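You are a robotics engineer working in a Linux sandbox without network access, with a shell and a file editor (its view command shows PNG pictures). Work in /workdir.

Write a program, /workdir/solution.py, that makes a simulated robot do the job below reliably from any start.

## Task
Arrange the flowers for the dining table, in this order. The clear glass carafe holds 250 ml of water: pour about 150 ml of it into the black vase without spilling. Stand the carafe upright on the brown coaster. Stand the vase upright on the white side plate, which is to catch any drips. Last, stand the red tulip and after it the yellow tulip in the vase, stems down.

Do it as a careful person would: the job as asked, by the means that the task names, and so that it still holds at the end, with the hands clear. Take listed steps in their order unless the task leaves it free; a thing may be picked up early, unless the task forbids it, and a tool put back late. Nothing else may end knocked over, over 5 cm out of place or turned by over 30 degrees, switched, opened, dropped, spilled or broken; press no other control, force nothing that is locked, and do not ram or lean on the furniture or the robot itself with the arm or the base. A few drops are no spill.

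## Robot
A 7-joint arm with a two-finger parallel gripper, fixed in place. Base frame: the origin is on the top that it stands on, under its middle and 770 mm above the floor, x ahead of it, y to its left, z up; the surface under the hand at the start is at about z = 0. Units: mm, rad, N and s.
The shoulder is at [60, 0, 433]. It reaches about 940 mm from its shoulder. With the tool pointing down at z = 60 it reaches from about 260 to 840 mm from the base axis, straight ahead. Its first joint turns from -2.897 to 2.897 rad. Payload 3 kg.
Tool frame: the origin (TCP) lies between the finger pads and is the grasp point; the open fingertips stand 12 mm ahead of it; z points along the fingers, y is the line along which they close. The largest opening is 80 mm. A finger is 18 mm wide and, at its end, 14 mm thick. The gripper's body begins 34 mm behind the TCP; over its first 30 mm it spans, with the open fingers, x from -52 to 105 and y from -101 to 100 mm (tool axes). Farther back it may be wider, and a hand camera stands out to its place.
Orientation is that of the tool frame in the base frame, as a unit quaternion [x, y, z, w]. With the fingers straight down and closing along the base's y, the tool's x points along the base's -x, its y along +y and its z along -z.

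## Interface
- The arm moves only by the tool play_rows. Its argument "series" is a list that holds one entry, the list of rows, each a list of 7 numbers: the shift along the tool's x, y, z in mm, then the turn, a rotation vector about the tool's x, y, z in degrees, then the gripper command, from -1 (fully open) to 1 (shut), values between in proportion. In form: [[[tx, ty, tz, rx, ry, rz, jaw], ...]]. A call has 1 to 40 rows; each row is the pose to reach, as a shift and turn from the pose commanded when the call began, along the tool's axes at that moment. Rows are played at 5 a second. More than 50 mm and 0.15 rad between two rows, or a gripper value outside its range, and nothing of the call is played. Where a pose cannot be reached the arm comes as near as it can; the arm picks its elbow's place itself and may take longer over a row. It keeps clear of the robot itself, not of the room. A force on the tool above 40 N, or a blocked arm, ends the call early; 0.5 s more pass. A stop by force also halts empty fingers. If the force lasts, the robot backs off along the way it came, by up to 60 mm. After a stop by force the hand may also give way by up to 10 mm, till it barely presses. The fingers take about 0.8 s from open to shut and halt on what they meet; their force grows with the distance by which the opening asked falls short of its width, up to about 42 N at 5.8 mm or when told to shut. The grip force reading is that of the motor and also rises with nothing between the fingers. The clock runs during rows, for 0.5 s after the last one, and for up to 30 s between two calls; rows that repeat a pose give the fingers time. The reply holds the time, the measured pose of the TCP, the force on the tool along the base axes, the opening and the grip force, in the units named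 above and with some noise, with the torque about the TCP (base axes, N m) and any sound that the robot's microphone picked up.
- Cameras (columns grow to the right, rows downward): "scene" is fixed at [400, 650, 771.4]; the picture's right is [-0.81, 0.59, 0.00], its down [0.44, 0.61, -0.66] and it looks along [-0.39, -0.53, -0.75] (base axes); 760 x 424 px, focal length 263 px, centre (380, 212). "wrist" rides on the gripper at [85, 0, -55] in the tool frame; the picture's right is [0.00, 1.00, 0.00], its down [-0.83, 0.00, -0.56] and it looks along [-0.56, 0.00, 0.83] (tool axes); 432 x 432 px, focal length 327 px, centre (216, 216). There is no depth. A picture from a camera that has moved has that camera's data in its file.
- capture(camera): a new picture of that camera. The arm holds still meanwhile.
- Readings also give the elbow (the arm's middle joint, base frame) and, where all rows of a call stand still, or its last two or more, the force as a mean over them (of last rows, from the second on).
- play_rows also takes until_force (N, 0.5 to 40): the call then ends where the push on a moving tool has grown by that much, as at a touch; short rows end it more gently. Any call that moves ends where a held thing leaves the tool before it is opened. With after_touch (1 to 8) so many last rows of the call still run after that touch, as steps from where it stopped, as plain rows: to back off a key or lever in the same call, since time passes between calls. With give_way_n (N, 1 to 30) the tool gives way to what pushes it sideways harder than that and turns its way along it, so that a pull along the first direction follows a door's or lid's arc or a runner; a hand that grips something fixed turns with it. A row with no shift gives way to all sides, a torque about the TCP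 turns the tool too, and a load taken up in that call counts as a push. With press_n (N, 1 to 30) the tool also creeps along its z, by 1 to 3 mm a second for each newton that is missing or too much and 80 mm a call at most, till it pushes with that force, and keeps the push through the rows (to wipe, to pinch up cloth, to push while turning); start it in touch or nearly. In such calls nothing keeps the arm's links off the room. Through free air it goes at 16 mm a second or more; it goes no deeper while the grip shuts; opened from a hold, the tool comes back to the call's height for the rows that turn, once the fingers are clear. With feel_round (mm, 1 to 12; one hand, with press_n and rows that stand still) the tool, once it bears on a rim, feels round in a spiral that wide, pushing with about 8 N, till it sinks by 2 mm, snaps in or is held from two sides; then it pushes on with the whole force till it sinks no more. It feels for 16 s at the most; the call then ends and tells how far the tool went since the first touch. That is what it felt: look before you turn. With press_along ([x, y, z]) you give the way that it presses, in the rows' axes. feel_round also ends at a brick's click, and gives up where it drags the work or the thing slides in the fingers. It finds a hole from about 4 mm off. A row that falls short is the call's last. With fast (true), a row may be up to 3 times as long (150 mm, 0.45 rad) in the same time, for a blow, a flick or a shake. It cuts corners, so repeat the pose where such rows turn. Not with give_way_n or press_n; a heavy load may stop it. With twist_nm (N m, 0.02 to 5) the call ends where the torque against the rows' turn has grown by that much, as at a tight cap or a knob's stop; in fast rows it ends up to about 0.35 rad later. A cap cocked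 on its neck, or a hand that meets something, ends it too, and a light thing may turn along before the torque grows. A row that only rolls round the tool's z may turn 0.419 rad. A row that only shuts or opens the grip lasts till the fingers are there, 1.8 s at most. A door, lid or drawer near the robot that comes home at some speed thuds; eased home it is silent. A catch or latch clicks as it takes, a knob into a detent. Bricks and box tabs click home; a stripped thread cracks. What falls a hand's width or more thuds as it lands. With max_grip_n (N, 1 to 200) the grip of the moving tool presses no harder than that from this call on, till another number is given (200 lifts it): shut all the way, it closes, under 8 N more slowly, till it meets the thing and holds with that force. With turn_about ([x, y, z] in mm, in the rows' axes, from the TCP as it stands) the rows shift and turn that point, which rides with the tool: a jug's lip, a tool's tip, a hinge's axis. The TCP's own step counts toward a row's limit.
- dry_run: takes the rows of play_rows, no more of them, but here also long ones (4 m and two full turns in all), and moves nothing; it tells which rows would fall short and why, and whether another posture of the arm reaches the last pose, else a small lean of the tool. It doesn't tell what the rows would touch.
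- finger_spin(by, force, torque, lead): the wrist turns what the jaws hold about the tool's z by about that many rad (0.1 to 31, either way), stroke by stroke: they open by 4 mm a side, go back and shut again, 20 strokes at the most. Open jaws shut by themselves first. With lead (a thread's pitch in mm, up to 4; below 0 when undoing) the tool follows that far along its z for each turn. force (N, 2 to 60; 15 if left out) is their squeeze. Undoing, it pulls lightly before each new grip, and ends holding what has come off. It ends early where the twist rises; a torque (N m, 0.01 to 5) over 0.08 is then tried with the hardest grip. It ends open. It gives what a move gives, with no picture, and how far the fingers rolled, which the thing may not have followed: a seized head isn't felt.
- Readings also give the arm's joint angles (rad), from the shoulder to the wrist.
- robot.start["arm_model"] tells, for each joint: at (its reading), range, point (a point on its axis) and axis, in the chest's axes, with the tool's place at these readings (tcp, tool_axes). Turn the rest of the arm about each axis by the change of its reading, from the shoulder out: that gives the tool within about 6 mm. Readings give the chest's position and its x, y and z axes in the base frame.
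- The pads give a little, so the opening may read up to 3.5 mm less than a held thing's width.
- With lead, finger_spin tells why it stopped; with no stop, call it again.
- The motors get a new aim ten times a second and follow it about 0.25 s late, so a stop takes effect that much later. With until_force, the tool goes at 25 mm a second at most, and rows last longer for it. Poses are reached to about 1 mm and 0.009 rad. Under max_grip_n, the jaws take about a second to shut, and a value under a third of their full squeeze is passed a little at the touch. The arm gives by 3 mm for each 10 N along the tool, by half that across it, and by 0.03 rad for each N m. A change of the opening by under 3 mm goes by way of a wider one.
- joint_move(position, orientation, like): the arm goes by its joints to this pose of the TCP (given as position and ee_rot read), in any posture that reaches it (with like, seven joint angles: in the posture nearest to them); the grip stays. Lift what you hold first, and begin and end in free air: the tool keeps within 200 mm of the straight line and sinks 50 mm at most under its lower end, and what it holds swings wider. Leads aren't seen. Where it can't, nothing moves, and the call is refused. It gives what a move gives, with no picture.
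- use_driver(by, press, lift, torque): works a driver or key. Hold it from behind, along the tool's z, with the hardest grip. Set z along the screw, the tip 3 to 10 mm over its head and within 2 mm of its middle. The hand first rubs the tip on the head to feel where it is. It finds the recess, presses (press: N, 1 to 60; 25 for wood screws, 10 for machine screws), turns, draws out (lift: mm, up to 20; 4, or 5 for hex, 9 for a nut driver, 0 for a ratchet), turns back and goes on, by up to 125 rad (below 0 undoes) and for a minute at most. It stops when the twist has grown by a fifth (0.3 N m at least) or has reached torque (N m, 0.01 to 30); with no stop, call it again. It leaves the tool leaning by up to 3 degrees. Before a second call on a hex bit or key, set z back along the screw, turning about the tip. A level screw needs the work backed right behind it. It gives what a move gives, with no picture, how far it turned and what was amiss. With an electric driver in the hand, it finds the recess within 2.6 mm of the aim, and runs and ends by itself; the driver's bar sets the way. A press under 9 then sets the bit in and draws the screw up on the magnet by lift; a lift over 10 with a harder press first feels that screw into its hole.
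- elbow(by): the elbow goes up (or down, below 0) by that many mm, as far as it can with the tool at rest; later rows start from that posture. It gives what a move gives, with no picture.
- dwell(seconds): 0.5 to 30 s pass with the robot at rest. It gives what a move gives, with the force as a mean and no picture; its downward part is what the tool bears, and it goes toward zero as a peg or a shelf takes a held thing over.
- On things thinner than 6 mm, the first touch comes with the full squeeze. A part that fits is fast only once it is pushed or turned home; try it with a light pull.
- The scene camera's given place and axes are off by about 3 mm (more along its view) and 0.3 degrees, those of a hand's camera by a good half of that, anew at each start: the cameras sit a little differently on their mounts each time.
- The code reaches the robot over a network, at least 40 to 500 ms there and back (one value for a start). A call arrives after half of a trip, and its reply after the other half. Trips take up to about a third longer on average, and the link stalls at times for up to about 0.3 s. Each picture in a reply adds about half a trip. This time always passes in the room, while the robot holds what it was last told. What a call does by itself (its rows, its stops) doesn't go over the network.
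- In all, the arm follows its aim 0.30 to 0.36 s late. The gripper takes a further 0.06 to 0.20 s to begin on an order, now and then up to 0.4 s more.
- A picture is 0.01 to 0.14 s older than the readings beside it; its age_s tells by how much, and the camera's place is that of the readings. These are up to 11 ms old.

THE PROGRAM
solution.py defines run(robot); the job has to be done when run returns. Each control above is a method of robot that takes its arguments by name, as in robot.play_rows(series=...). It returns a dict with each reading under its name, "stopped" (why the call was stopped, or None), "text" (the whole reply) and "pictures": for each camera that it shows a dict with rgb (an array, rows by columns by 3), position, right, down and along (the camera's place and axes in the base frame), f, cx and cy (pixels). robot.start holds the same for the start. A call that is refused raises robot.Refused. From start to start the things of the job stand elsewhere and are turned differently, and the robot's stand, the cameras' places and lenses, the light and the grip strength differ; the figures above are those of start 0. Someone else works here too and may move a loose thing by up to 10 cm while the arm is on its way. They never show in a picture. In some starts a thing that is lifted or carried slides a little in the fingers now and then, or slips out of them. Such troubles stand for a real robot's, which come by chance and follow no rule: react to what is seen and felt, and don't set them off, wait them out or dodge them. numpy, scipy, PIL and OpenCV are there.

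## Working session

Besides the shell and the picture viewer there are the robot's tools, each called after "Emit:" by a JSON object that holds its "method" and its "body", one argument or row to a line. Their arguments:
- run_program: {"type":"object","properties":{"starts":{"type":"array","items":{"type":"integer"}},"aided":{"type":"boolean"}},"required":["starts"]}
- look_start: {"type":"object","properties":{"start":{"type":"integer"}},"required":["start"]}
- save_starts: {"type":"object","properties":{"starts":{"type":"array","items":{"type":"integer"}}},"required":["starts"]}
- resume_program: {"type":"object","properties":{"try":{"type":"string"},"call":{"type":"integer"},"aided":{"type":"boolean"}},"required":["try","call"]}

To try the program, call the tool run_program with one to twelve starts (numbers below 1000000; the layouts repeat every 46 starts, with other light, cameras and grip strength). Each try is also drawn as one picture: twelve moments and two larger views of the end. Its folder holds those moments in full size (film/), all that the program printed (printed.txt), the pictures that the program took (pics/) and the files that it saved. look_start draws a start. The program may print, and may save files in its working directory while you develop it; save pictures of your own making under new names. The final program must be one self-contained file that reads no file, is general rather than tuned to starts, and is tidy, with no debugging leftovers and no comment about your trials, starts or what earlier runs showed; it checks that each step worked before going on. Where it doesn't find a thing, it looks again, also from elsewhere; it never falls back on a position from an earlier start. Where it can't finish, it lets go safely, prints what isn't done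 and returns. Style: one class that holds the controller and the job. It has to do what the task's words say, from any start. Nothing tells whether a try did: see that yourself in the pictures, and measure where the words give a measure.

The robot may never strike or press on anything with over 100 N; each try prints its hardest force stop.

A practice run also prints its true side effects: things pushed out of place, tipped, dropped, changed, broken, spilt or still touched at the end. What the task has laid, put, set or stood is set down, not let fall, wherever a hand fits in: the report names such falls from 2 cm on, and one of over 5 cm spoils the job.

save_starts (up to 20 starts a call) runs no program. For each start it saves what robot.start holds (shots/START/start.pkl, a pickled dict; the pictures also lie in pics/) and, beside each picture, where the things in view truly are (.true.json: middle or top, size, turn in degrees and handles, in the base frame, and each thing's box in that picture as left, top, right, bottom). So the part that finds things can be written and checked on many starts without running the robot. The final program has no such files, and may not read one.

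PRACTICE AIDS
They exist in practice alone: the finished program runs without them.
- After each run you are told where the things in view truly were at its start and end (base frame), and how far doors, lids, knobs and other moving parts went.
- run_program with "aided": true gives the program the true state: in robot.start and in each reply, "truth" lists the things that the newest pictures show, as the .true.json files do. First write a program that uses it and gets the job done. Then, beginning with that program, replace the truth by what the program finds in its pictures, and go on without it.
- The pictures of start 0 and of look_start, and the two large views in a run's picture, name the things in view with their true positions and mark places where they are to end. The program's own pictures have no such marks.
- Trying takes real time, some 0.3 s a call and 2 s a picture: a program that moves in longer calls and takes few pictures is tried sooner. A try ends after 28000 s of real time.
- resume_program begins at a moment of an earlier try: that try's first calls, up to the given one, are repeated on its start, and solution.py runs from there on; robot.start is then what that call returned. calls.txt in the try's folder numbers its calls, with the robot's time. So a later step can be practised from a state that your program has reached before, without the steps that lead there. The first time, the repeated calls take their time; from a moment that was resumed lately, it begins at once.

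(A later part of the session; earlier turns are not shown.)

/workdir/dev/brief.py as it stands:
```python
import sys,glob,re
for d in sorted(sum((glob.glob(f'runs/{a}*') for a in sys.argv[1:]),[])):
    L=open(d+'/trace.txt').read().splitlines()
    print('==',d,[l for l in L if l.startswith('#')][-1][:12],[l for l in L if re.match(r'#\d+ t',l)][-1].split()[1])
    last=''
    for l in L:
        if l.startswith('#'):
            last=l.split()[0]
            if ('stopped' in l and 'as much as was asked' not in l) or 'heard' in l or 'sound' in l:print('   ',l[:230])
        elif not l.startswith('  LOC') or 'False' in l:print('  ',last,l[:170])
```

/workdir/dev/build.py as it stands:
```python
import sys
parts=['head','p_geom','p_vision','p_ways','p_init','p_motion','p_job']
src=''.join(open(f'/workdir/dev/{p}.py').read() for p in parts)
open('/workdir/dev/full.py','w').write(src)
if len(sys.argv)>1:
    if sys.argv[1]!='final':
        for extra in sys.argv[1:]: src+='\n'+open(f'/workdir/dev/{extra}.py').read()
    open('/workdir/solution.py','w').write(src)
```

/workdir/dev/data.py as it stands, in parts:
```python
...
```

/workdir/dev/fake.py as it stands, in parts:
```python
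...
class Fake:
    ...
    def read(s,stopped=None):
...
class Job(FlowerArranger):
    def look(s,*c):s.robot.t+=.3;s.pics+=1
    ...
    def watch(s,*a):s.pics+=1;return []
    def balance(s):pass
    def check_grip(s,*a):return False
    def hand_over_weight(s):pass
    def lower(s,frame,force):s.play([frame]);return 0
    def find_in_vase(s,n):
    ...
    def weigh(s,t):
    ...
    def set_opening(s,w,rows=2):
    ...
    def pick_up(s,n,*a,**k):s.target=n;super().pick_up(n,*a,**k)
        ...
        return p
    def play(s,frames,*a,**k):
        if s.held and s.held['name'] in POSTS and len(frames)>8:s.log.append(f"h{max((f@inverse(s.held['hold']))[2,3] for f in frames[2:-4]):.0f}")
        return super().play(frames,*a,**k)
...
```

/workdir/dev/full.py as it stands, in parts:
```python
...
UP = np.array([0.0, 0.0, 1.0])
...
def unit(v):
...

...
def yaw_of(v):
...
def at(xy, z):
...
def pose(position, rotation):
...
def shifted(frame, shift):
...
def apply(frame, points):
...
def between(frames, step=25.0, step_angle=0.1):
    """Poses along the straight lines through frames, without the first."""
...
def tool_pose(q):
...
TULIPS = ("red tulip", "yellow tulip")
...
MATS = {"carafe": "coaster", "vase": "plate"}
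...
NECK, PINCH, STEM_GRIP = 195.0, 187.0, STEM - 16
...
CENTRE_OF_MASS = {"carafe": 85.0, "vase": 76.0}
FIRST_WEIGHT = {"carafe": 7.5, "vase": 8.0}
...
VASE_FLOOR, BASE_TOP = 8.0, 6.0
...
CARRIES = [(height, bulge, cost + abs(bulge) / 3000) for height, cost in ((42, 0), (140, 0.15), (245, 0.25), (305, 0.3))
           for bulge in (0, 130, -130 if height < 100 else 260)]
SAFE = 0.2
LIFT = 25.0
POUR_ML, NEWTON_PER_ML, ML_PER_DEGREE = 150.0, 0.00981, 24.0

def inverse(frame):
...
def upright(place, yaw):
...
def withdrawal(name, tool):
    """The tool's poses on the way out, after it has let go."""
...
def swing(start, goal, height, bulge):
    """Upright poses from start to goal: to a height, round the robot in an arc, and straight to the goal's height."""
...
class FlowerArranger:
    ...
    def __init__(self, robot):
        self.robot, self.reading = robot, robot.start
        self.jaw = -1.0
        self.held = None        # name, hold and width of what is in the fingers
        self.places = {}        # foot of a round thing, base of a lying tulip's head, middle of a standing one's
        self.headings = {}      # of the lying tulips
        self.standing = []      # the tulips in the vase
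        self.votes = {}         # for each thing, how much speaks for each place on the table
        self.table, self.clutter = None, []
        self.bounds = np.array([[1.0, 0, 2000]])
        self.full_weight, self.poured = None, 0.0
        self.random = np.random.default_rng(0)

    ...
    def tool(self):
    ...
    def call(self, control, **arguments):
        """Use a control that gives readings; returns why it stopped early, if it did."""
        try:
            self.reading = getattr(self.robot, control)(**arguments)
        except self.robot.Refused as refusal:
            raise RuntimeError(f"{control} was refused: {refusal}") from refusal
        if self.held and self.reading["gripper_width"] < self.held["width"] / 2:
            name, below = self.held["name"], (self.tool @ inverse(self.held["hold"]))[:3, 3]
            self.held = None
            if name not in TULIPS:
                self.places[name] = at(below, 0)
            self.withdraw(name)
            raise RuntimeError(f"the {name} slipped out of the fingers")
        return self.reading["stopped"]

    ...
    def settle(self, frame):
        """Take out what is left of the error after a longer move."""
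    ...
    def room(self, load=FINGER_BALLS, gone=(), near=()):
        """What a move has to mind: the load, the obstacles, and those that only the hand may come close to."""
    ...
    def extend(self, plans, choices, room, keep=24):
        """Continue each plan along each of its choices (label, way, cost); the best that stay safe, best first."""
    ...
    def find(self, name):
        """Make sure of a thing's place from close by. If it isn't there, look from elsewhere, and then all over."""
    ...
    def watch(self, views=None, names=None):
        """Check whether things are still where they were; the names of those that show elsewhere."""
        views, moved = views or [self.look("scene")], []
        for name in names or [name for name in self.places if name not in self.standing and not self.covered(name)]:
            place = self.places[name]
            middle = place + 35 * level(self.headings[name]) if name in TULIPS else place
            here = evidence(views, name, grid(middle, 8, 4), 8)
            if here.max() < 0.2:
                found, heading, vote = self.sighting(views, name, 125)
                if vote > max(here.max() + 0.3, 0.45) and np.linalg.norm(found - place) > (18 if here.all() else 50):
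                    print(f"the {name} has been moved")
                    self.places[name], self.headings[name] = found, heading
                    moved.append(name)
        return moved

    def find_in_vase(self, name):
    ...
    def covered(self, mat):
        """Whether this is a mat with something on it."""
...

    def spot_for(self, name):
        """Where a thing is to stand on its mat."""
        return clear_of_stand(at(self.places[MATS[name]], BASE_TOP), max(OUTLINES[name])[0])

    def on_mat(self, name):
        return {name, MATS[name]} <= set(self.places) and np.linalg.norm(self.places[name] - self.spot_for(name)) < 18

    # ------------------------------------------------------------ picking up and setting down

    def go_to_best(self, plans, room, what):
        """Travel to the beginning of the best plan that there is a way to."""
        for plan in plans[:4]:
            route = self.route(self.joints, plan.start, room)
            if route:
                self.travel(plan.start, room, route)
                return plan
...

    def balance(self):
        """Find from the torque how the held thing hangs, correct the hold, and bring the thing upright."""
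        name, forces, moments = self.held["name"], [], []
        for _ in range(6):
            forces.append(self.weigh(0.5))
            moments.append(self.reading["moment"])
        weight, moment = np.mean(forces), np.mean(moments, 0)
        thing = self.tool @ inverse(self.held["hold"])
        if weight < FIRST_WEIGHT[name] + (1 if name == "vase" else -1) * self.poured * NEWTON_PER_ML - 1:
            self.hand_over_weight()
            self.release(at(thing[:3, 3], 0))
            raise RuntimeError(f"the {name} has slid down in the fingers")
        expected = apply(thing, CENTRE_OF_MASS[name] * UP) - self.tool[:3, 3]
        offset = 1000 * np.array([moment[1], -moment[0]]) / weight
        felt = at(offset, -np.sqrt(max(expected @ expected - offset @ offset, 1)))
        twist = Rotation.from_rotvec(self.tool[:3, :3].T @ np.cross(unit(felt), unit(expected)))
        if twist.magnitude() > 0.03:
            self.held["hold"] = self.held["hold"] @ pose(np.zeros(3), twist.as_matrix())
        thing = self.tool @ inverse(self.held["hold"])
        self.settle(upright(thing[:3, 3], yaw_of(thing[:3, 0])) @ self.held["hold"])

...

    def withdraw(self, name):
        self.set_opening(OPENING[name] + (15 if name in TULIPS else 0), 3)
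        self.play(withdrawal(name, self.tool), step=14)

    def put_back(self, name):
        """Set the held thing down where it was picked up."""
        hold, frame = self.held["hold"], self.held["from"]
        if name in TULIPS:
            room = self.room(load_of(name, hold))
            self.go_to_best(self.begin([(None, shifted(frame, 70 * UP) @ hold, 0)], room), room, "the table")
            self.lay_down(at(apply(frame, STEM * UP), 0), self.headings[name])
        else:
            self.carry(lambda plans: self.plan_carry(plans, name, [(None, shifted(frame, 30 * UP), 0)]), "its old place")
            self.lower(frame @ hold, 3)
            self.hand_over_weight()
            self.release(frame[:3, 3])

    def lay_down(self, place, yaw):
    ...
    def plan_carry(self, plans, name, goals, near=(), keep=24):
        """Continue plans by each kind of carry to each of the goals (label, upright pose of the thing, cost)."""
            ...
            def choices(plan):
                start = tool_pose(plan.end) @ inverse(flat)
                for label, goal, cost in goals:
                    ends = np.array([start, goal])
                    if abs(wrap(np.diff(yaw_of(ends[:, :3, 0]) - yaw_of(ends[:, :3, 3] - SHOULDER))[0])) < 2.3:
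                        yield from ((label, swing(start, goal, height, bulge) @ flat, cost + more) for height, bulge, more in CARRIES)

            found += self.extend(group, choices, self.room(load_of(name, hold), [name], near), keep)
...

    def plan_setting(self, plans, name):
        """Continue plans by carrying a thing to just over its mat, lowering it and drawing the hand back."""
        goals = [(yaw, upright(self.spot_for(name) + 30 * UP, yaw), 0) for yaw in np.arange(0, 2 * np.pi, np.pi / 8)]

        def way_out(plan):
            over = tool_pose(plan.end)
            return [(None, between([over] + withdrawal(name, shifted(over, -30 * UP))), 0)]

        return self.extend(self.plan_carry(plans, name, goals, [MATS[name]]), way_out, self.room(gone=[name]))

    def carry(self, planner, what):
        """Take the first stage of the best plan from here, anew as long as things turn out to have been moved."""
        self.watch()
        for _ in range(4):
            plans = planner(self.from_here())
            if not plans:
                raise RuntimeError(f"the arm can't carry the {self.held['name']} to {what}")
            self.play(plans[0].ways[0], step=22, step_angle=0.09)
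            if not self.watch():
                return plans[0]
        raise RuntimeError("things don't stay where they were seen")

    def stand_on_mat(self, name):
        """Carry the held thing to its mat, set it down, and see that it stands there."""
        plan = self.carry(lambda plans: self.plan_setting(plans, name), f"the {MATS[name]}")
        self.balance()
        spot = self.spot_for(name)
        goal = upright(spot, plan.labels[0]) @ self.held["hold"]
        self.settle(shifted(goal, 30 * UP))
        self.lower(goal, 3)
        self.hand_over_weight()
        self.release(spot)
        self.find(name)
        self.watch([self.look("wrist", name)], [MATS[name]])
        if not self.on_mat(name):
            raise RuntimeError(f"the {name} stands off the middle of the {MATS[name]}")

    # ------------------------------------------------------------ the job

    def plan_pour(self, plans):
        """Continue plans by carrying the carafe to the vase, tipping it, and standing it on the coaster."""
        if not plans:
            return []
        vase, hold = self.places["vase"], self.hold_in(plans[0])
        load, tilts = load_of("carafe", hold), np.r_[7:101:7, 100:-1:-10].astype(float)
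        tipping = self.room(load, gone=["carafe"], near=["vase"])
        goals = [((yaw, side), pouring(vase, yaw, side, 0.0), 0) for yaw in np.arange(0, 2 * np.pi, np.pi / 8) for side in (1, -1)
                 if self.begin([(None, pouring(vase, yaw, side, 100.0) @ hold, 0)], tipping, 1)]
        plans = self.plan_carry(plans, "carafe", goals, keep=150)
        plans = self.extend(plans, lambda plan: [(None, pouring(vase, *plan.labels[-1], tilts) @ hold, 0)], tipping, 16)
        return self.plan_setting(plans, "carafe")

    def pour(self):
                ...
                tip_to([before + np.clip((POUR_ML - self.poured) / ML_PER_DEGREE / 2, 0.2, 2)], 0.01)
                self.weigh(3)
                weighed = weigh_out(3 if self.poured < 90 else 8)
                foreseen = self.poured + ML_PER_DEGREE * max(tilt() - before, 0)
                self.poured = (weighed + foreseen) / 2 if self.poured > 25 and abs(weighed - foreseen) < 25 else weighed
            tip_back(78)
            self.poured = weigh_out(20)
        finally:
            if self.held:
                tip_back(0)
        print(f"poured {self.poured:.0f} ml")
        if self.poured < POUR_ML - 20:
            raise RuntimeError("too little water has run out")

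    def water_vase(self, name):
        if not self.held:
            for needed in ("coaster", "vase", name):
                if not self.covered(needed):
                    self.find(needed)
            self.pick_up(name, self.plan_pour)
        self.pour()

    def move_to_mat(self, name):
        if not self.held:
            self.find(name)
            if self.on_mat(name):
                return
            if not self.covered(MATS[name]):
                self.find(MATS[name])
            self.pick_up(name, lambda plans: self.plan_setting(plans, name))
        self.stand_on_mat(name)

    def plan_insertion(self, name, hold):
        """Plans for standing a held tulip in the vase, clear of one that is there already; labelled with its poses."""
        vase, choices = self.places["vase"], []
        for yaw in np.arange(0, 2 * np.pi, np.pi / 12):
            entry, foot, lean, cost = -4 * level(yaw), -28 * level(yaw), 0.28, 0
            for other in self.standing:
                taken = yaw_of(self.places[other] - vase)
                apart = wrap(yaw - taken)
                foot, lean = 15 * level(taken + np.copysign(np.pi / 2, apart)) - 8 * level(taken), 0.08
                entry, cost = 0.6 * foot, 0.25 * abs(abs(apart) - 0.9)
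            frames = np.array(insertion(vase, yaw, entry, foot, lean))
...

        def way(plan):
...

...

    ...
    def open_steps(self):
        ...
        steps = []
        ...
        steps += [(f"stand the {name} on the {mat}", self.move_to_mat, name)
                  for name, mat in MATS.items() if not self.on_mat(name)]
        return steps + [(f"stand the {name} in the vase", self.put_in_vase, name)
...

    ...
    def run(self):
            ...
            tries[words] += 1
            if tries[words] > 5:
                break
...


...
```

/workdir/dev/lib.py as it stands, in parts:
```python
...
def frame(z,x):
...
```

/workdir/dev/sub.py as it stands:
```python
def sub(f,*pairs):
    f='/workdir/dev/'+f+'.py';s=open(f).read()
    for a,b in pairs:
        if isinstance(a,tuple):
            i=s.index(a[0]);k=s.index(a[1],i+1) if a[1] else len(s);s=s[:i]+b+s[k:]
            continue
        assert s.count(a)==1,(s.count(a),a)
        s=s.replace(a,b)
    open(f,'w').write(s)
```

```bash
cd /workdir; f(){ awk "/^#$2 /,/^#$3 /" runs/$1/trace.txt | grep -v "LOC" | cut -c1-250 | sed 's/stopped in row.*asked;[^(]*  / TOUCH /'; }; f 016_start12 26 45; echo; f 016_start13 27 47 | grep -v "balance/weigh"; echo; grep -n "poured" runs/016_start13/trace.txt;  f 016_start13 86 115 | grep -v "balance/weigh"
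```

```text
#26 t36 reach_in/settle/play p[647.3  12.3 194.8] F[ 0.2 -0.5 -0. ] M[-2. -1.  3.] w79.9  
#27 PIC12 wrist water_vase/pick_up/reach_in
#28 t42 pick_up/reach_in/play p[647.1  96.5 194.2] F[ 1.1 -0.3 -0.6] M[ 0.  1. -1.] w79.9  
#29 t44 water_vase/pick_up/set_opening p[647.6  96.5 194.3] F[-0.4  0.1  0.1] M[ 5. -3. -1.] w56.3  
#30 t45 water_vase/pick_up/play p[646.5  96.9 218.4] F[ 0.6  0.4 -6.7] M[0. 0. 1.] w55.0   carafe(647,101,148 t0)
#31 t46 pick_up/balance/weigh p[646.5  96.9 218.3] F[-0.   0.  -7.5] M[-4.  2.  2.] w55.0   carafe(647,101,147 t0)
#32 t47 pick_up/balance/weigh p[646.5  96.9 218.3] F[ 0.   0.  -7.7] M[ 0. -5.  2.] w55.0  
#33 t48 pick_up/balance/weigh p[646.5  96.9 218.3] F[ 0.4  0.1 -7.5] M[-3.  0.  1.] w55.0  
#34 t50 pick_up/balance/weigh p[646.5  96.9 218.3] F[-0.1  0.1 -7.8] M[-8.  2. -3.] w55.0  
#35 t51 pick_up/balance/weigh p[646.5  97.  218.3] F[ 0.2  0.  -7.9] M[-5. -1.  3.] w55.0  
#36 t52 pick_up/balance/weigh p[646.5  97.  218.3] F[-0.2 -0.  -7.5] M[-3.  0.  7.] w55.0  
#37 PIC13 scene pour/carry/watch
#38 t57 pour/carry/play p[508.8 306.6 288. ] F[ 0.9  0.9 -8.2] M[5. 6. 4.] w70.4   carafe(513,309,180 t2)
#39 PIC14 scene pour/carry/watch carafe(513,308,179 t2)
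#40 t58 pour/balance/weigh p[509.1 306.2 287.7] F[-0.1  0.1 -7.5] M[ 2.  6. -1.] w70.4  
#41 t59 pour/balance/weigh p[509.1 306.2 287.8] F[-0.2  0.2 -7.7] M[ 1.  3. -2.] w70.4  
#42 t60 pour/balance/weigh p[509.1 306.2 287.8] F[-0.1 -0.1 -7.6] M[-2.  6.  0.] w70.4  
#43 t61 pour/balance/weigh p[509.1 306.2 287.8] F[-0.1 -0.1 -7.3] M[ 0.  7. -3.] w70.4  
#44 t62 pour/balance/weigh p[509.1 306.2 287.8] F[ 0.  -0.1 -7.5] M[-1.  4.  2.] w70.4  
#45 t63 pour/balance/weigh p[509.1 306.2 287.8] F[ 0.1  0.1 -7.5] M[-3.  2. -2.] w70.4  

#27 PIC12 wrist water_vase/pick_up/reach_in
#28 t46 pick_up/reach_in/play p[ 636.1 -131.2  195.1] F[ 0.2 -0.4  0.2] M[-2.  3.  2.] w79.9  
#29 t48 water_vase/pick_up/set_opening p[ 635.2 -131.4  195.3] F[-1.3 -0.   0.3] M[-1. -5.  5.] w55.6   carafe(635,-128,125 t0)
#30 t50 water_vase/pick_up/play p[ 635.5 -131.3  219.8] F[-1.3 -1.1 -7.7] M[-3.  3.  0.] w55.6   carafe(635,-128,150 t0)
#37 t58 balance/settle/play p[ 635.  -131.7  219.8] F[ 0.   0.1 -7.5] M[-3.  3.  0.] w55.6   carafe(635,-129,150 t0)
#38 PIC13 scene pour/carry/watch
#39 t63 pour/carry/play p[658.   -5.5 288.5] F[ 0.3  0.3 -6.7] M[-2.  1. -2.] w69.5   carafe(659,2,183 t2)
#40 PIC14 scene pour/carry/watch
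#47 t72 balance/settle/play p[660.2   8.3 289.2] F[ 0.5  0.2 -7.4] M[-1.  1.  0.] w69.5   carafe(660,9,183 t2)

110:poured 135 ml
#86 t215 water_vase/pour/weigh p[553.2 -49.1 288.6] F[ 0.1 -0.  -6.3] M[-34.  78.   1.] w67.7  
#87 t224 pour/weigh_out/weigh p[553.2 -49.  288.6] F[ 0.   0.  -6.2] M[-32.  78.  -2.] w67.7  
#88 t225 pour/tip_to/play p[553.  -49.5 288.1] F[ 0.   0.  -6.6] M[-30.  78.  -3.] w67.7   carafe(644,-12,291 t94)
#89 t229 water_vase/pour/weigh p[553.1 -49.5 288.2] F[-0.  -0.1 -6.2] M[-33.  80.  -1.] w67.7  
#90 t238 pour/weigh_out/weigh p[553.1 -49.5 288.2] F[ 0.  -0.  -6.3] M[-27.  78.  -3.] w67.7  
#91 t239 pour/tip_to/play p[551.9 -48.6 287.9] F[ 0.2 -0.3 -6.5] M[-33.  78.   4.] w67.7   carafe(643,-12,291 t94)
#92 t243 water_vase/pour/weigh p[551.9 -48.6 287.9] F[-0.1  0.1 -6.2] M[-30.  77.  -1.] w67.7  
#93 t252 pour/weigh_out/weigh p[551.9 -48.6 287.9] F[ 0.1 -0.  -6.3] M[-31.  79.   1.] w67.7  
#94 t253 pour/tip_to/play p[553.  -49.4 287.8] F[ 0.2  0.  -7.1] M[-31.  76.  -2.] w67.7   carafe(644,-13,291 t94)
#95 t257 water_vase/pour/weigh p[553.  -49.4 287.9] F[ 0.1  0.1 -6.3] M[-27.  75.   2.] w67.7   carafe(644,-13,292 t94)
#96 t266 pour/weigh_out/weigh p[553.  -49.4 287.9] F[ 0.  -0.1 -6.1] M[-33.  76.   0.] w67.7   carafe(644,-13,291 t94)
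#97 t269 tip_back/tip_to/play p[599.3 -30.5 288. ] F[-0.9 -1.3 -6.3] M[-27.  71.   1.] w67.7   carafe(681,1,243 t65)
#98 t289 pour/weigh_out/weigh p[599.3 -30.6 287.9] F[ 0.  -0.1 -6.3] M[-26.  72.   0.] w67.7   carafe(680,2,242 t64)
#99 t295 tip_back/tip_to/play p[658.6  -5.8 288.1] F[-0.2 -0.7 -7.1] M[10. -8.  1.] w67.3   carafe(636,-17,193 t13)
poured 135 ml
#100 PIC16 scene stand_on_mat/carry/watch carafe(636,-18,194 t14)
#101 t301 stand_on_mat/carry/play p[513.7 336.9 231.6] F[-0.2 -0.3 -6.9] M[ 16. -18.   2.] w67.5   carafe(495,319,138 t14)
#102 PIC17 scene stand_on_mat/carry/watch carafe(495,318,137 t14)
#109 t311 balance/settle/play p[471.  292.9 240.5] F[ 0.3 -1.  -6.3] M[-2. -3. -7.] w67.5   carafe(474,297,143 t5)
#110 t313 stand_on_mat/settle/play p[514.7 336.7 231.8] F[ 0.1 -0.2 -6.1] M[ 1.  7. -1.] w67.5   carafe(518,340,134 t5)
#111 t315 stand_on_mat/lower/play p[514.5 337.  231.6] F[ 0.2  0.8 -3.9] M[-4.  8.  3.] w67.5  TOUCH carafe(517,341,134 t5) coaster(510,334,3 t0)
#112 t316 stand_on_mat/hand_over_weight/weigh p[514.5 337.  231.7] F[ 0.2  0.2 -4. ] M[-6.  8. -4.] w67.5  
#113 t317 stand_on_mat/hand_over_weight/play p[514.6 337.1 231.5] F[-0.1  0.1 -1.3] M[-7.  9.  1.] w67.5  
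#114 t319 stand_on_mat/hand_over_weight/weigh p[514.5 337.  231.5] F[ 0.1 -0.1 -1.1] M[-10.  16.   2.] w67.5  
#115 t320 stand_on_mat/hand_over_weight/play p[514.2 336.7 231.3] F[0.7 0.8 2.9] M[-4. 14.  3.] w67.5   carafe(517,340,134 t5)
```

```bash
cd /workdir/dev; cat > e4.py <<'EOF'
from sub import sub
sub('p_init',('''        self.standing = []      # the tulips in the vase
''','''        self.standing = []      # the tulips in the vase
        self.placed = set()     # the things that have been seen standing on their mats
'''))
sub('p_ways',
('''SAFE = 0.2
''','''# A carafe that slides down is caught by its rim: its neck widens by 1 mm in FLARE mm, and it needs more room below.
FLARE, SAG = 2.6, {"carafe": 30.0}
SAFE = 0.2
'''),
('''LIFT = 25.0
''','''LIFT, HOVER = 25.0, {"carafe": 55.0, "vase": 30.0}
'''))
sub('p_motion',
(('''        if self.held and self.reading["gripper_width"] <''','''    def play('''),'''        if self.held:
            self.check_grip()
        return self.reading["stopped"]

    def check_grip(self):
        """Tell by the opening whether the held thing has left the fingers or has slid to a wider part of it."""
        name, hold, width = self.held["name"], self.held["hold"], self.reading["gripper_width"]
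        if width < self.held["width"] / 2:
            self.held = None
            if name not in TULIPS:
                self.places[name] = at((self.tool @ inverse(hold))[:3, 3], 0)
            self.withdraw(name)
            raise RuntimeError(f"the {name} slipped out of the fingers")
        if name == "carafe" and width > self.held["width"] + 4:
            self.held.update(hold=shifted(hold, FLARE * (width - self.held["width"]) * UP), width=width)
            raise RuntimeError(f"the {name} has slid down in the fingers")

'''))
sub('p_job',
('''                    self.places[name], self.headings[name] = found, heading
                    moved.append(name)
''','''                    self.places[name], self.headings[name] = found, heading
                    self.placed.discard(name)
                    moved.append(name)
'''),
(("    def on_mat(","    # ------------------------------------------------------------ picking"),'''    def find_on_mat(self, name):
        """Whether a thing stands on the middle of its mat."""
        self.find(name)
        if self.covered(MATS[name]):
            self.watch([self.look("wrist", name)], [MATS[name]])
            if np.linalg.norm((self.places[name] - self.spot_for(name))[:2]) < 16:
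                self.places[name] = at(self.places[name], BASE_TOP)
                self.placed.add(name)
        return name in self.placed

'''),
(("    def balance(","    def lower("),'''    def balance(self):
        """Find from the torque how the held thing hangs, correct the hold, and bring the thing upright."""
        name = self.held["name"]
        for least in (0.03, 0.05, 0.05):
            forces, moments = zip(*[(self.weigh(0.5), self.reading["moment"]) for _ in range(6)])
            weight, moment = np.mean(forces), np.mean(moments, 0)
            thing = self.tool @ inverse(self.held["hold"])
            if weight < FIRST_WEIGHT[name] + (1 if name == "vase" else -1) * self.poured * NEWTON_PER_ML - 1:
                self.set_down(at(thing[:3, 3], 0))
                raise RuntimeError(f"the {name} doesn't hang free in the fingers")
            expected = apply(thing, CENTRE_OF_MASS[name] * UP) - self.tool[:3, 3]
            offset = 1000 * np.array([moment[1], -moment[0]]) / weight
            felt = at(offset, -np.sqrt(max(expected @ expected - offset @ offset, 1)))
            twist = Rotation.from_rotvec(self.tool[:3, :3].T @ np.cross(unit(felt), unit(expected)))
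            if twist.magnitude() < least:
                return
            self.held["hold"] = self.held["hold"] @ pose(np.zeros(3), twist.as_matrix())
            self.settle(upright(thing[:3, 3], yaw_of(thing[:3, 0])) @ self.held["hold"])

'''),
(("    def hand_over_weight(","    def withdraw("),'''    def set_down(self, place):
        """Hand the weight of the held thing over to what it touches, and let go."""
        for _ in range(8):
            bearing = self.weigh(0.7)
            if bearing < 1:
                return self.release(place)
            self.play([shifted(self.tool, -np.clip(0.3 * bearing, 0.8, 2.5) * UP)], step=2)
        raise RuntimeError(f"the {self.held['name']} doesn't come to rest")

    def release(self, place):
        """Open the fingers bit by bit, so that the thing settles between them, and draw the hand back."""
        name, width, slid = self.held["name"], self.reading["gripper_width"], self.slid()
        self.held, self.places[name] = None, place
        for more in (4, 9):
            self.set_opening(min(width + more, 80), 3)
        if slid:
            self.play([shifted(self.tool, -slid * UP)], step=5, touch=2.5)
        self.withdraw(name)

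    def slid(self):
        """How far a held carafe has slid down in the fingers."""
        return self.held["hold"][2, 3] - NECK if self.held and self.held["name"] == "carafe" else 0

'''),
('''            self.carry(lambda plans: self.plan_carry(plans, name, [(None, shifted(frame, 30 * UP), 0)]), "its old place")
            self.lower(frame @ hold, 3)
            self.hand_over_weight()
            self.release(frame[:3, 3])
''','''            self.stand_at(name, lambda: frame[:3, 3], "its old place")
'''),
('''                        yield from ((label, swing(start, goal, height, bulge) @ flat, cost + more) for height, bulge, more in CARRIES)
''','''                        for height, bulge, more in CARRIES:
                            yield label, swing(start, goal, height + SAG.get(name, 0), bulge) @ flat, cost + more
'''),
(("    def plan_setting(","    def carry("),'''    def plan_setting(self, plans, name, spot):
        """Continue plans by carrying a thing to just over a spot, lowering it and drawing the hand back."""
        goals = [(yaw, upright(spot + HOVER[name] * UP, yaw), 0) for yaw in np.arange(0, 2 * np.pi, np.pi / 8)]

        def way_out(plan):
            over = tool_pose(plan.end)
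            return [(None, between([over] + withdrawal(name, shifted(over, -(HOVER[name] + self.slid()) * UP))), 0)]

        return self.extend(self.plan_carry(plans, name, goals, [MATS[name]]), way_out, self.room(gone=[name]))

'''),
(("    def stand_on_mat(","    # ------------------------------------------------------------ the job"),'''    def stand_at(self, name, spot, what):
        """Carry the held thing to where the function spot says, and stand it there."""
        plan = self.carry(lambda plans: self.plan_setting(plans, name, spot()), what)
        self.balance()
        goal = upright(spot(), plan.labels[0]) @ self.held["hold"]
        self.settle(shifted(goal, HOVER[name] * UP))
        self.lower(goal, 3)
        self.set_down(spot())

'''),
('self.plan_setting(plans, "carafe")','self.plan_setting(plans, "carafe", self.spot_for("carafe"))'),
('''    def water_vase(self, name):
        if not self.held:
''','''    def water_vase(self, name):
        if self.slid():
            self.put_back(name)
        if not self.held:
'''),
(("    def move_to_mat(","    def plan_insertion("),'''    def move_to_mat(self, name):
        if not self.held:
            if self.find_on_mat(name):
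                return
            if not self.covered(MATS[name]):
                self.find(MATS[name])
            self.pick_up(name, lambda plans: self.plan_setting(plans, name, self.spot_for(name)))
        self.stand_at(name, lambda: self.spot_for(name), f"the {MATS[name]}")
        if not self.find_on_mat(name):
            raise RuntimeError(f"the {name} stands off the middle of the {MATS[name]}")

'''),
("if not self.on_mat(name)]","if name not in self.placed]"),
("tries[words] > 5","tries[words] > 6"))
s=open('fake.py').read()
s=s.replace("    def hand_over_weight(s):pass\n","    def set_down(s,p):s.release(p)\n").replace("    def check_grip(s,*a):return False\n","")
open('fake.py','w').write(s)
EOF
python3 e4.py; cd ..; python3 dev/build.py; grep -n "hand_over\|on_mat\|stand_on" dev/p_*.py; time python3 dev/fake.py 2>&1 | cut -c1-170
```

```text
dev/p_job.py:137:    def find_on_mat(self, name):
dev/p_job.py:414:            if self.find_on_mat(name):
dev/p_job.py:420:        if not self.find_on_mat(name):
 0   22s sim 327s calls 97 pics 36 cara 0.26 h173 h221 h72 vase 0.60 h42 red 0.36 the 0.20 yell 0.83 the 0.56 | all done
 1   14s sim 315s calls 97 pics 36 cara 0.24 h72 h173 h221 vase 0.12 h42 red 0.32 the 0.20 yell 0.64 the 0.56 | all done
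 2   14s sim 302s calls 90 pics 36 cara 0.55 h72 h173 h221 h72 vase 0.12 h42 red 0.25 the 0.13 yell 0.56 the 0.50 | all done
 3   16s sim 302s calls 91 pics 36 cara 0.27 h72 h173 h221 h72 vase 0.13 h42 red 0.18 the 0.13 yell 0.56 the 0.49 | all done
 4   29s sim 385s calls 128 pics 46 cara 0.29 h72 h173 h221 h72 vase 0.33 h42 red 0.69 red 0.28 the 0.20 yell 0.96 yell 0.63 the 0.55 | all done
 5   15s sim 321s calls 97 pics 36 cara 0.28 h72 h173 h221 h72 vase 0.25 h42 red 0.27 the 0.20 yell 0.78 the 0.55 | all done
 6   14s sim 305s calls 92 pics 36 cara 0.60 h275 h173 h221 h72 vase 0.16 h42 red 0.19 the 0.14 yell 0.54 the 0.48 | all done
 7   16s sim 328s calls 106 pics 41 cara 0.35 h173 h221 h72 vase 0.12 h42 red 0.41 the 0.20 yell 0.69 yell 0.63 the 0.54 | all done
 8   16s sim 330s calls 100 pics 36 cara 0.39 h72 h173 h221 vase 0.47 h140 red 0.27 the 0.20 yell 0.64 the 0.56 | all done
 9   17s sim 315s calls 96 pics 36 cara 0.27 h72 h173 h221 h72 vase 0.10 h42 red 0.32 the 0.19 yell 0.62 the 0.55 | all done
10   18s sim 309s calls 94 pics 36 cara 0.25 h72 h173 h221 vase 0.10 h42 red 0.27 the 0.19 yell 0.65 the 0.55 | all done
11   17s sim 339s calls 108 pics 41 cara 0.24 h72 h173 h221 h72 vase 0.10 h42 red 0.45 the 0.20 yell 0.95 yell 0.58 the 0.51 | all done
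12   16s sim 321s calls 98 pics 36 cara 0.24 h72 h173 h221 vase 0.18 h42 red 0.31 the 0.24 yell 0.73 the 0.59 | all done
13   16s sim 313s calls 95 pics 36 cara 0.33 h173 h221 h72 vase 0.13 h42 red 0.32 the 0.20 yell 0.62 the 0.55 | all done
14   33s sim 337s calls 101 pics 36 cara 0.80 h72 h173 h221 h72 vase 0.49 h42 red 0.37 the 0.20 yell 0.81 the 0.56 | all done
15   20s sim 334s calls 108 pics 41 cara 0.51 h72 h173 h221 vase 0.12 h42 red 0.60 the 0.21 yell 0.80 yell 0.65 the 0.53 | all done
16   15s sim 339s calls 110 pics 41 cara 0.49 h72 h173 h221 h72 vase 0.12 h42 red 0.48 the 0.20 yell 0.80 yell 0.63 the 0.53 | all done
17   15s sim 320s calls 98 pics 36 cara 0.30 h173 h221 h72 vase 0.30 h42 red 0.29 the 0.21 yell 0.64 the 0.57 | all done
18   17s sim 336s calls 109 pics 41 cara 0.33 h72 h173 h221 h72 vase 0.16 h42 red 0.43 the 0.21 yell 0.80 yell 0.62 the 0.54 | all done
19   17s sim 300s calls 91 pics 36 cara 0.23 h173 h221 h72 vase 0.12 h42 red 0.26 the 0.19 yell 0.62 the 0.55 | all done
20   15s sim 304s calls 92 pics 36 cara 0.24 h72 h173 h221 h72 vase 0.10 h42 red 0.30 the 0.18 yell 0.60 the 0.53 | all done
21   17s sim 315s calls 96 pics 36 cara 0.27 h72 h173 h221 vase 0.10 h42 red 0.30 the 0.18 yell 0.64 the 0.55 | all done
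22   15s sim 313s calls 94 pics 36 cara 0.24 h173 h221 h72 vase 0.11 h42 red 0.32 the 0.20 yell 0.62 the 0.55 | all done
23   17s sim 324s calls 104 pics 41 cara 0.25 h173 h221 h72 vase 0.12 h42 red 0.32 the 0.19 yell 0.69 yell 0.63 the 0.54 | all done
24   14s sim 314s calls 95 pics 36 cara 0.28 h72 h173 h221 h72 vase 0.38 h42 red 0.28 the 0.20 yell 0.64 the 0.56 | all done
25   15s sim 307s calls 92 pics 36 cara 0.35 h72 h173 h221 h72 vase 0.14 h42 red 0.25 the 0.15 yell 0.56 the 0.50 | all done
26   14s sim 312s calls 95 pics 36 cara 0.24 h173 h221 h72 vase 0.14 h42 red 0.27 the 0.20 yell 0.66 the 0.55 | all done
27   16s sim 329s calls 107 pics 41 cara 0.28 h72 h173 h221 h72 vase 0.11 h42 red 0.45 the 0.18 yell 0.79 yell 0.77 the 0.53 | all done
28   19s sim 332s calls 106 pics 41 cara 0.27 h72 h173 h221 h72 vase 0.11 h42 red 0.59 the 0.20 yell 0.80 yell 0.63 the 0.53 | all done
29   16s sim 336s calls 107 pics 41 cara 0.37 h173 h221 h72 vase 0.11 h42 red 0.32 the 0.20 yell 0.69 yell 0.63 the 0.54 | all done
30   12s sim 305s calls 93 pics 36 cara 0.30 h173 h221 h72 vase 0.07 h42 red 0.25 the 0.13 yell 0.54 the 0.49 | all done
31   14s sim 318s calls 95 pics 36 cara 0.27 h72 h173 h221 h72 vase 0.53 h42 red 0.29 the 0.20 yell 0.80 the 0.56 | all done
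32   15s sim 336s calls 101 pics 36 cara 0.25 h173 h221 h72 vase 0.20 h42 red 0.32 the 0.22 yell 0.73 the 0.63 | all done
33   16s sim 346s calls 110 pics 41 cara 0.57 h72 h173 h221 h170 vase 0.33 h42 red 0.42 the 0.18 yell 0.69 yell 0.65 the 0.54 | all done
34   15s sim 319s calls 97 pics 36 cara 0.26 h173 h221 h72 vase 0.11 h42 red 0.32 the 0.20 yell 0.66 the 0.55 | all done
35   14s sim 304s calls 91 pics 36 cara 0.43 h72 h173 h221 h72 vase 0.10 h42 red 0.19 the 0.14 yell 0.68 the 0.62 | all done
real	5m5.477s
user	9m22.244s
sys	0m5.052s
```

```bash
cd /workdir; python3 dev/build.py trace
```

```text
(no output)
```

Emit:
{"method": "run_program", "body": {
  "starts": [12,13,15,22,23,24],
  "aided": true
}}

```text
start 12: the program ran to its end; ended at 753 s after 486 calls; force stops 0; side effects: vase tipped; spilled 9 ml or g; something was spilt; picture: runs/017_start12/film.png
truly, at the start (base frame, mm): carafe middle [648.0, 101.0, 125.0], turned 160.0 degrees; vase middle [348.0, 255.0, 100.0], turned -110.0 degrees; coaster middle [493.0, 509.0, 3.0], turned 49.0 degrees; tulip middle [298.0, -170.0, 8.0], turned -135.0 degrees; vase top [348.0, 255.0, 8.0], turned -110.0 degrees; tulip middle [219.0, -248.0, 9.0], turned -135.0 degrees
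truly, at the end (base frame, mm): carafe middle [495.0, 505.0, 131.0], turned -165.0 degrees; vase middle [83.0, 313.0, 69.0], turned -84.0 degrees; tulip middle [298.0, -170.0, 8.0], turned -135.0 degrees; tulip middle [219.0, -248.0, 9.0], turned -135.0 degrees; potted succulent middle [-129.0, 492.0, 112.0], turned -128.0 degrees
trying to pour 150 ml of water into the vase: the carafe has slid down in the fingers
trying to pour 150 ml of water into the vase: the carafe has slid down in the fingers
poured 143 ml
trying to stand the vase on the plate: the vase doesn't hang free in the fingers
trying to stand the vase on the plate: the vase slipped out of the fingers
trying to stand the vase on the plate: didn't find the vase
trying to stand the vase on the plate: didn't find the vase
trying to stand the vase on the plate: didn't find the vase
trying to stand the vase on the plate: didn't find the vase
not done: stand the vase on the plate; stand the red tulip in the vase; stand the yellow tulip in the vase

start 13: the program ran to its end; ended at 487 s after 228 calls; force stops 0; side effects: none; picture: runs/017_start13/film.png
truly, at the start (base frame, mm): carafe middle [634.0, -128.0, 125.0], turned 67.0 degrees; vase middle [494.0, -62.0, 100.0], turned -44.0 degrees; coaster middle [511.0, 334.0, 3.0], turned -52.0 degrees; side plate top [255.0, 249.0, 6.0], turned 80.0 degrees; tulip middle [439.0, -312.0, 8.0], turned -135.0 degrees; tulip middle [361.0, -390.0, 9.0], turned -135.0 degrees
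truly, at the end (base frame, mm): carafe middle [512.0, 339.0, 131.0], turned 112.0 degrees; vase middle [257.0, 251.0, 106.0], turned 39.0 degrees; coaster middle [511.0, 334.0, 3.0], turned -52.0 degrees; tulip middle [275.0, 235.0, 183.0], turned -26.0 degrees; tulip middle [245.0, 229.0, 188.0], turned 11.0 degrees
poured 141 ml
trying to stand the yellow tulip in the vase: the yellow tulip slipped out of the fingers
all done

start 15: the program ran to its end; ended at 422 s after 211 calls; force stops 0; side effects: none; picture: runs/017_start15/film.png
truly, at the start (base frame, mm): carafe middle [707.0, -182.0, 125.0], turned -102.0 degrees; vase middle [460.0, -310.0, 100.0], turned 139.0 degrees; coaster middle [360.0, -136.0, 3.0], turned -96.0 degrees; side plate top [55.0, -300.0, 6.0], turned -68.0 degrees; tulip middle [531.0, -510.0, 8.0], turned -90.0 degrees; tulip middle [531.0, -621.0, 9.0], turned -90.0 degrees
truly, at the end (base frame, mm): carafe middle [361.0, -133.0, 131.0], turned 127.0 degrees; vase middle [51.0, -300.0, 106.0], turned 141.0 degrees; coaster middle [360.0, -136.0, 3.0], turned -96.0 degrees; tulip middle [63.0, -281.0, 183.0], turned 97.0 degrees; tulip middle [28.0, -281.0, 195.0], turned 83.0 degrees
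poured 139 ml
all done

start 22: the program ran to its end; ended at 590 s after 266 calls; force stops 0; side effects: none; picture: runs/017_start22/film.png
truly, at the start (base frame, mm): carafe middle [617.0, -138.0, 125.0], turned 80.0 degrees; vase middle [418.0, 19.0, 100.0], turned 65.0 degrees; coaster middle [555.0, 270.0, 3.0], turned 42.0 degrees; side plate top [249.0, 284.0, 6.0], turned 38.0 degrees; tulip middle [439.0, -312.0, 8.0], turned -135.0 degrees; tulip middle [361.0, -390.0, 9.0], turned -135.0 degrees
truly, at the end (base frame, mm): carafe middle [556.0, 271.0, 131.0], turned 124.0 degrees; vase middle [250.0, 283.0, 106.0], turned 77.0 degrees; coaster middle [555.0, 269.0, 3.0], turned 42.0 degrees; tulip middle [258.0, 263.0, 183.0], turned -14.0 degrees; tulip middle [233.0, 261.0, 195.0], turned -133.0 degrees
trying to pour 150 ml of water into the vase: the carafe has slid down in the fingers
poured 138 ml
trying to stand the red tulip in the vase: the red tulip didn't reach the floor of the vase
trying to stand the red tulip in the vase: the red tulip didn't reach the floor of the vase
trying to stand the red tulip in the vase: the red tulip didn't reach the floor of the vase
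all done

start 23: the program ran to its end; ended at 407 s after 210 calls; force stops 0; side effects: none; picture: runs/017_start23/film.png
truly, at the start (base frame, mm): carafe middle [617.0, 234.0, 125.0], turned -61.0 degrees; vase middle [428.0, 143.0, 100.0], turned 147.0 degrees; coaster middle [342.0, 440.0, 3.0], turned -141.0 degrees; side plate top [325.0, -158.0, 6.0], turned -15.0 degrees; tulip middle [736.0, 86.0, 8.0], turned -45.0 degrees; tulip middle [814.0, 8.0, 9.0], turned -45.0 degrees
truly, at the end (base frame, mm): carafe middle [342.0, 438.0, 131.0], turned -23.0 degrees; vase middle [323.0, -161.0, 106.0], turned 94.0 degrees; coaster middle [342.0, 440.0, 3.0], turned -141.0 degrees; side plate top [325.0, -158.0, 6.0], turned -15.0 degrees; tulip middle [309.0, -179.0, 183.0], turned -86.0 degrees; vase top [323.0, -161.0, 14.0], turned 94.0 degrees; tulip middle [297.0, -153.0, 195.0], turned 157.0 degrees
poured 151 ml
all done

start 24: the program ran to its end; ended at 560 s after 250 calls; force stops 0; side effects: none; picture: runs/017_start24/film.png
truly, at the start (base frame, mm): carafe middle [685.0, 589.0, 125.0], turned -126.0 degrees; vase middle [378.0, 247.0, 100.0], turned -14.0 degrees; coaster middle [301.0, 605.0, 3.0], turned -10.0 degrees; side plate top [4.0, 293.0, 6.0], turned 111.0 degrees; tulip middle [531.0, 90.0, 8.0], turned -90.0 degrees; tulip middle [531.0, -21.0, 9.0], turned -90.0 degrees
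truly, at the end (base frame, mm): carafe middle [302.0, 604.0, 131.0], turned -56.0 degrees; vase middle [3.0, 290.0, 106.0], turned 112.0 degrees; coaster middle [302.0, 604.0, 3.0], turned -10.0 degrees; tulip middle [16.0, 271.0, 183.0], turned -21.0 degrees; tulip middle [-10.0, 265.0, 195.0], turned -130.0 degrees
poured 146 ml
trying to stand the yellow tulip in the vase: the yellow tulip slipped out of the fingers
all done
```

```bash
cd /workdir; cat > dev/seg.sh <<'EOF'
#!/bin/bash
awk "/^#$2 /,/^#$3 /" runs/$1/trace.txt | grep -v "LOC" | sed 's/stopped in row \([0-9]*\).*asked;[^(]*  / TOUCH\1 /; s/; the commanded pose is now the measured one//; s/  */ /g; s/potted succulent([^)]*)//' | awk '/balance\/weigh/{if(n++)next} !/balance\/weigh/{n=0} {print}' | cut -c1-200
EOF
chmod +x dev/seg.sh; python3 dev/brief.py 017_start12 017_start13 017_start22 017_start24 | grep -v LOC | cut -c1-200; python3 dev/t4.py 017 | cut -c1-200
```

```text
== runs/017_start12 #486 PIC153  t753
   #39 trying to pour 150 ml of water into the vase: the carafe has slid down in the fingers
   #91 trying to pour 150 ml of water into the vase: the carafe has slid down in the fingers
   #182 poured 143 ml
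   #232 trying to stand the vase on the plate: the vase doesn't hang free in the fingers
    #267 t473 stand_at/carry/play p[ 87.4 348.8 233.1] F[-0.3  1.2 -0.7] M[ 0. -1.  3.] w0.1 stopped in row 22: the held thing left the tool; the commanded pose is now the measured one  vase(142,312,8
   #269 trying to stand the vase on the plate: the vase slipped out of the fingers
   #309 trying to stand the vase on the plate: didn't find the vase
   #368 trying to stand the vase on the plate: didn't find the vase
   #427 trying to stand the vase on the plate: didn't find the vase
   #486 trying to stand the vase on the plate: didn't find the vase
   #486 not done: stand the vase on the plate; stand the red tulip in the vase; stand the yellow tulip in the vase
== runs/017_start13 #228 PIC53 s t487
   #70 poured 141 ml
    #179 t402 insert/go_to_best/travel p[611.7 156.3 407.2] F[-0.3  0.9  1.5] M[-12.  -4.   4.] w0.2 the held thing left the tool; the commanded pose is now the measured one heard: thud  tulip2(628,-2
   #181 trying to stand the yellow tulip in the vase: the yellow tulip slipped out of the fingers
   #228 all done
== runs/017_start22 #266 PIC51 s t589
   #39 trying to pour 150 ml of water into the vase: the carafe has slid down in the fingers
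   #126 poured 138 ml
   #212 trying to stand the red tulip in the vase: the red tulip didn't reach the floor of the vase
   #218 trying to stand the red tulip in the vase: the red tulip didn't reach the floor of the vase
   #223 trying to stand the red tulip in the vase: the red tulip didn't reach the floor of the vase
   #266 all done
== runs/017_start24 #250 PIC55 w t559
   #77 poured 146 ml
    #196 t453 insert/go_to_best/travel p[464.4 418.4 348. ] F[ 0.3 -0.2 -1. ] M[ 3. -1. -3.] w0.1 the held thing left the tool; the commanded pose is now the measured one heard: thud, thud  tulip2(507
   #198 trying to stand the yellow tulip in the vase: the yellow tulip slipped out of the fingers
   #250 all done
017_start12 []
017_start13 ['#105 vase [494. -62.]->[496. -56.]']
017_start15 []
017_start22 []
017_start23 []
017_start24 []
```

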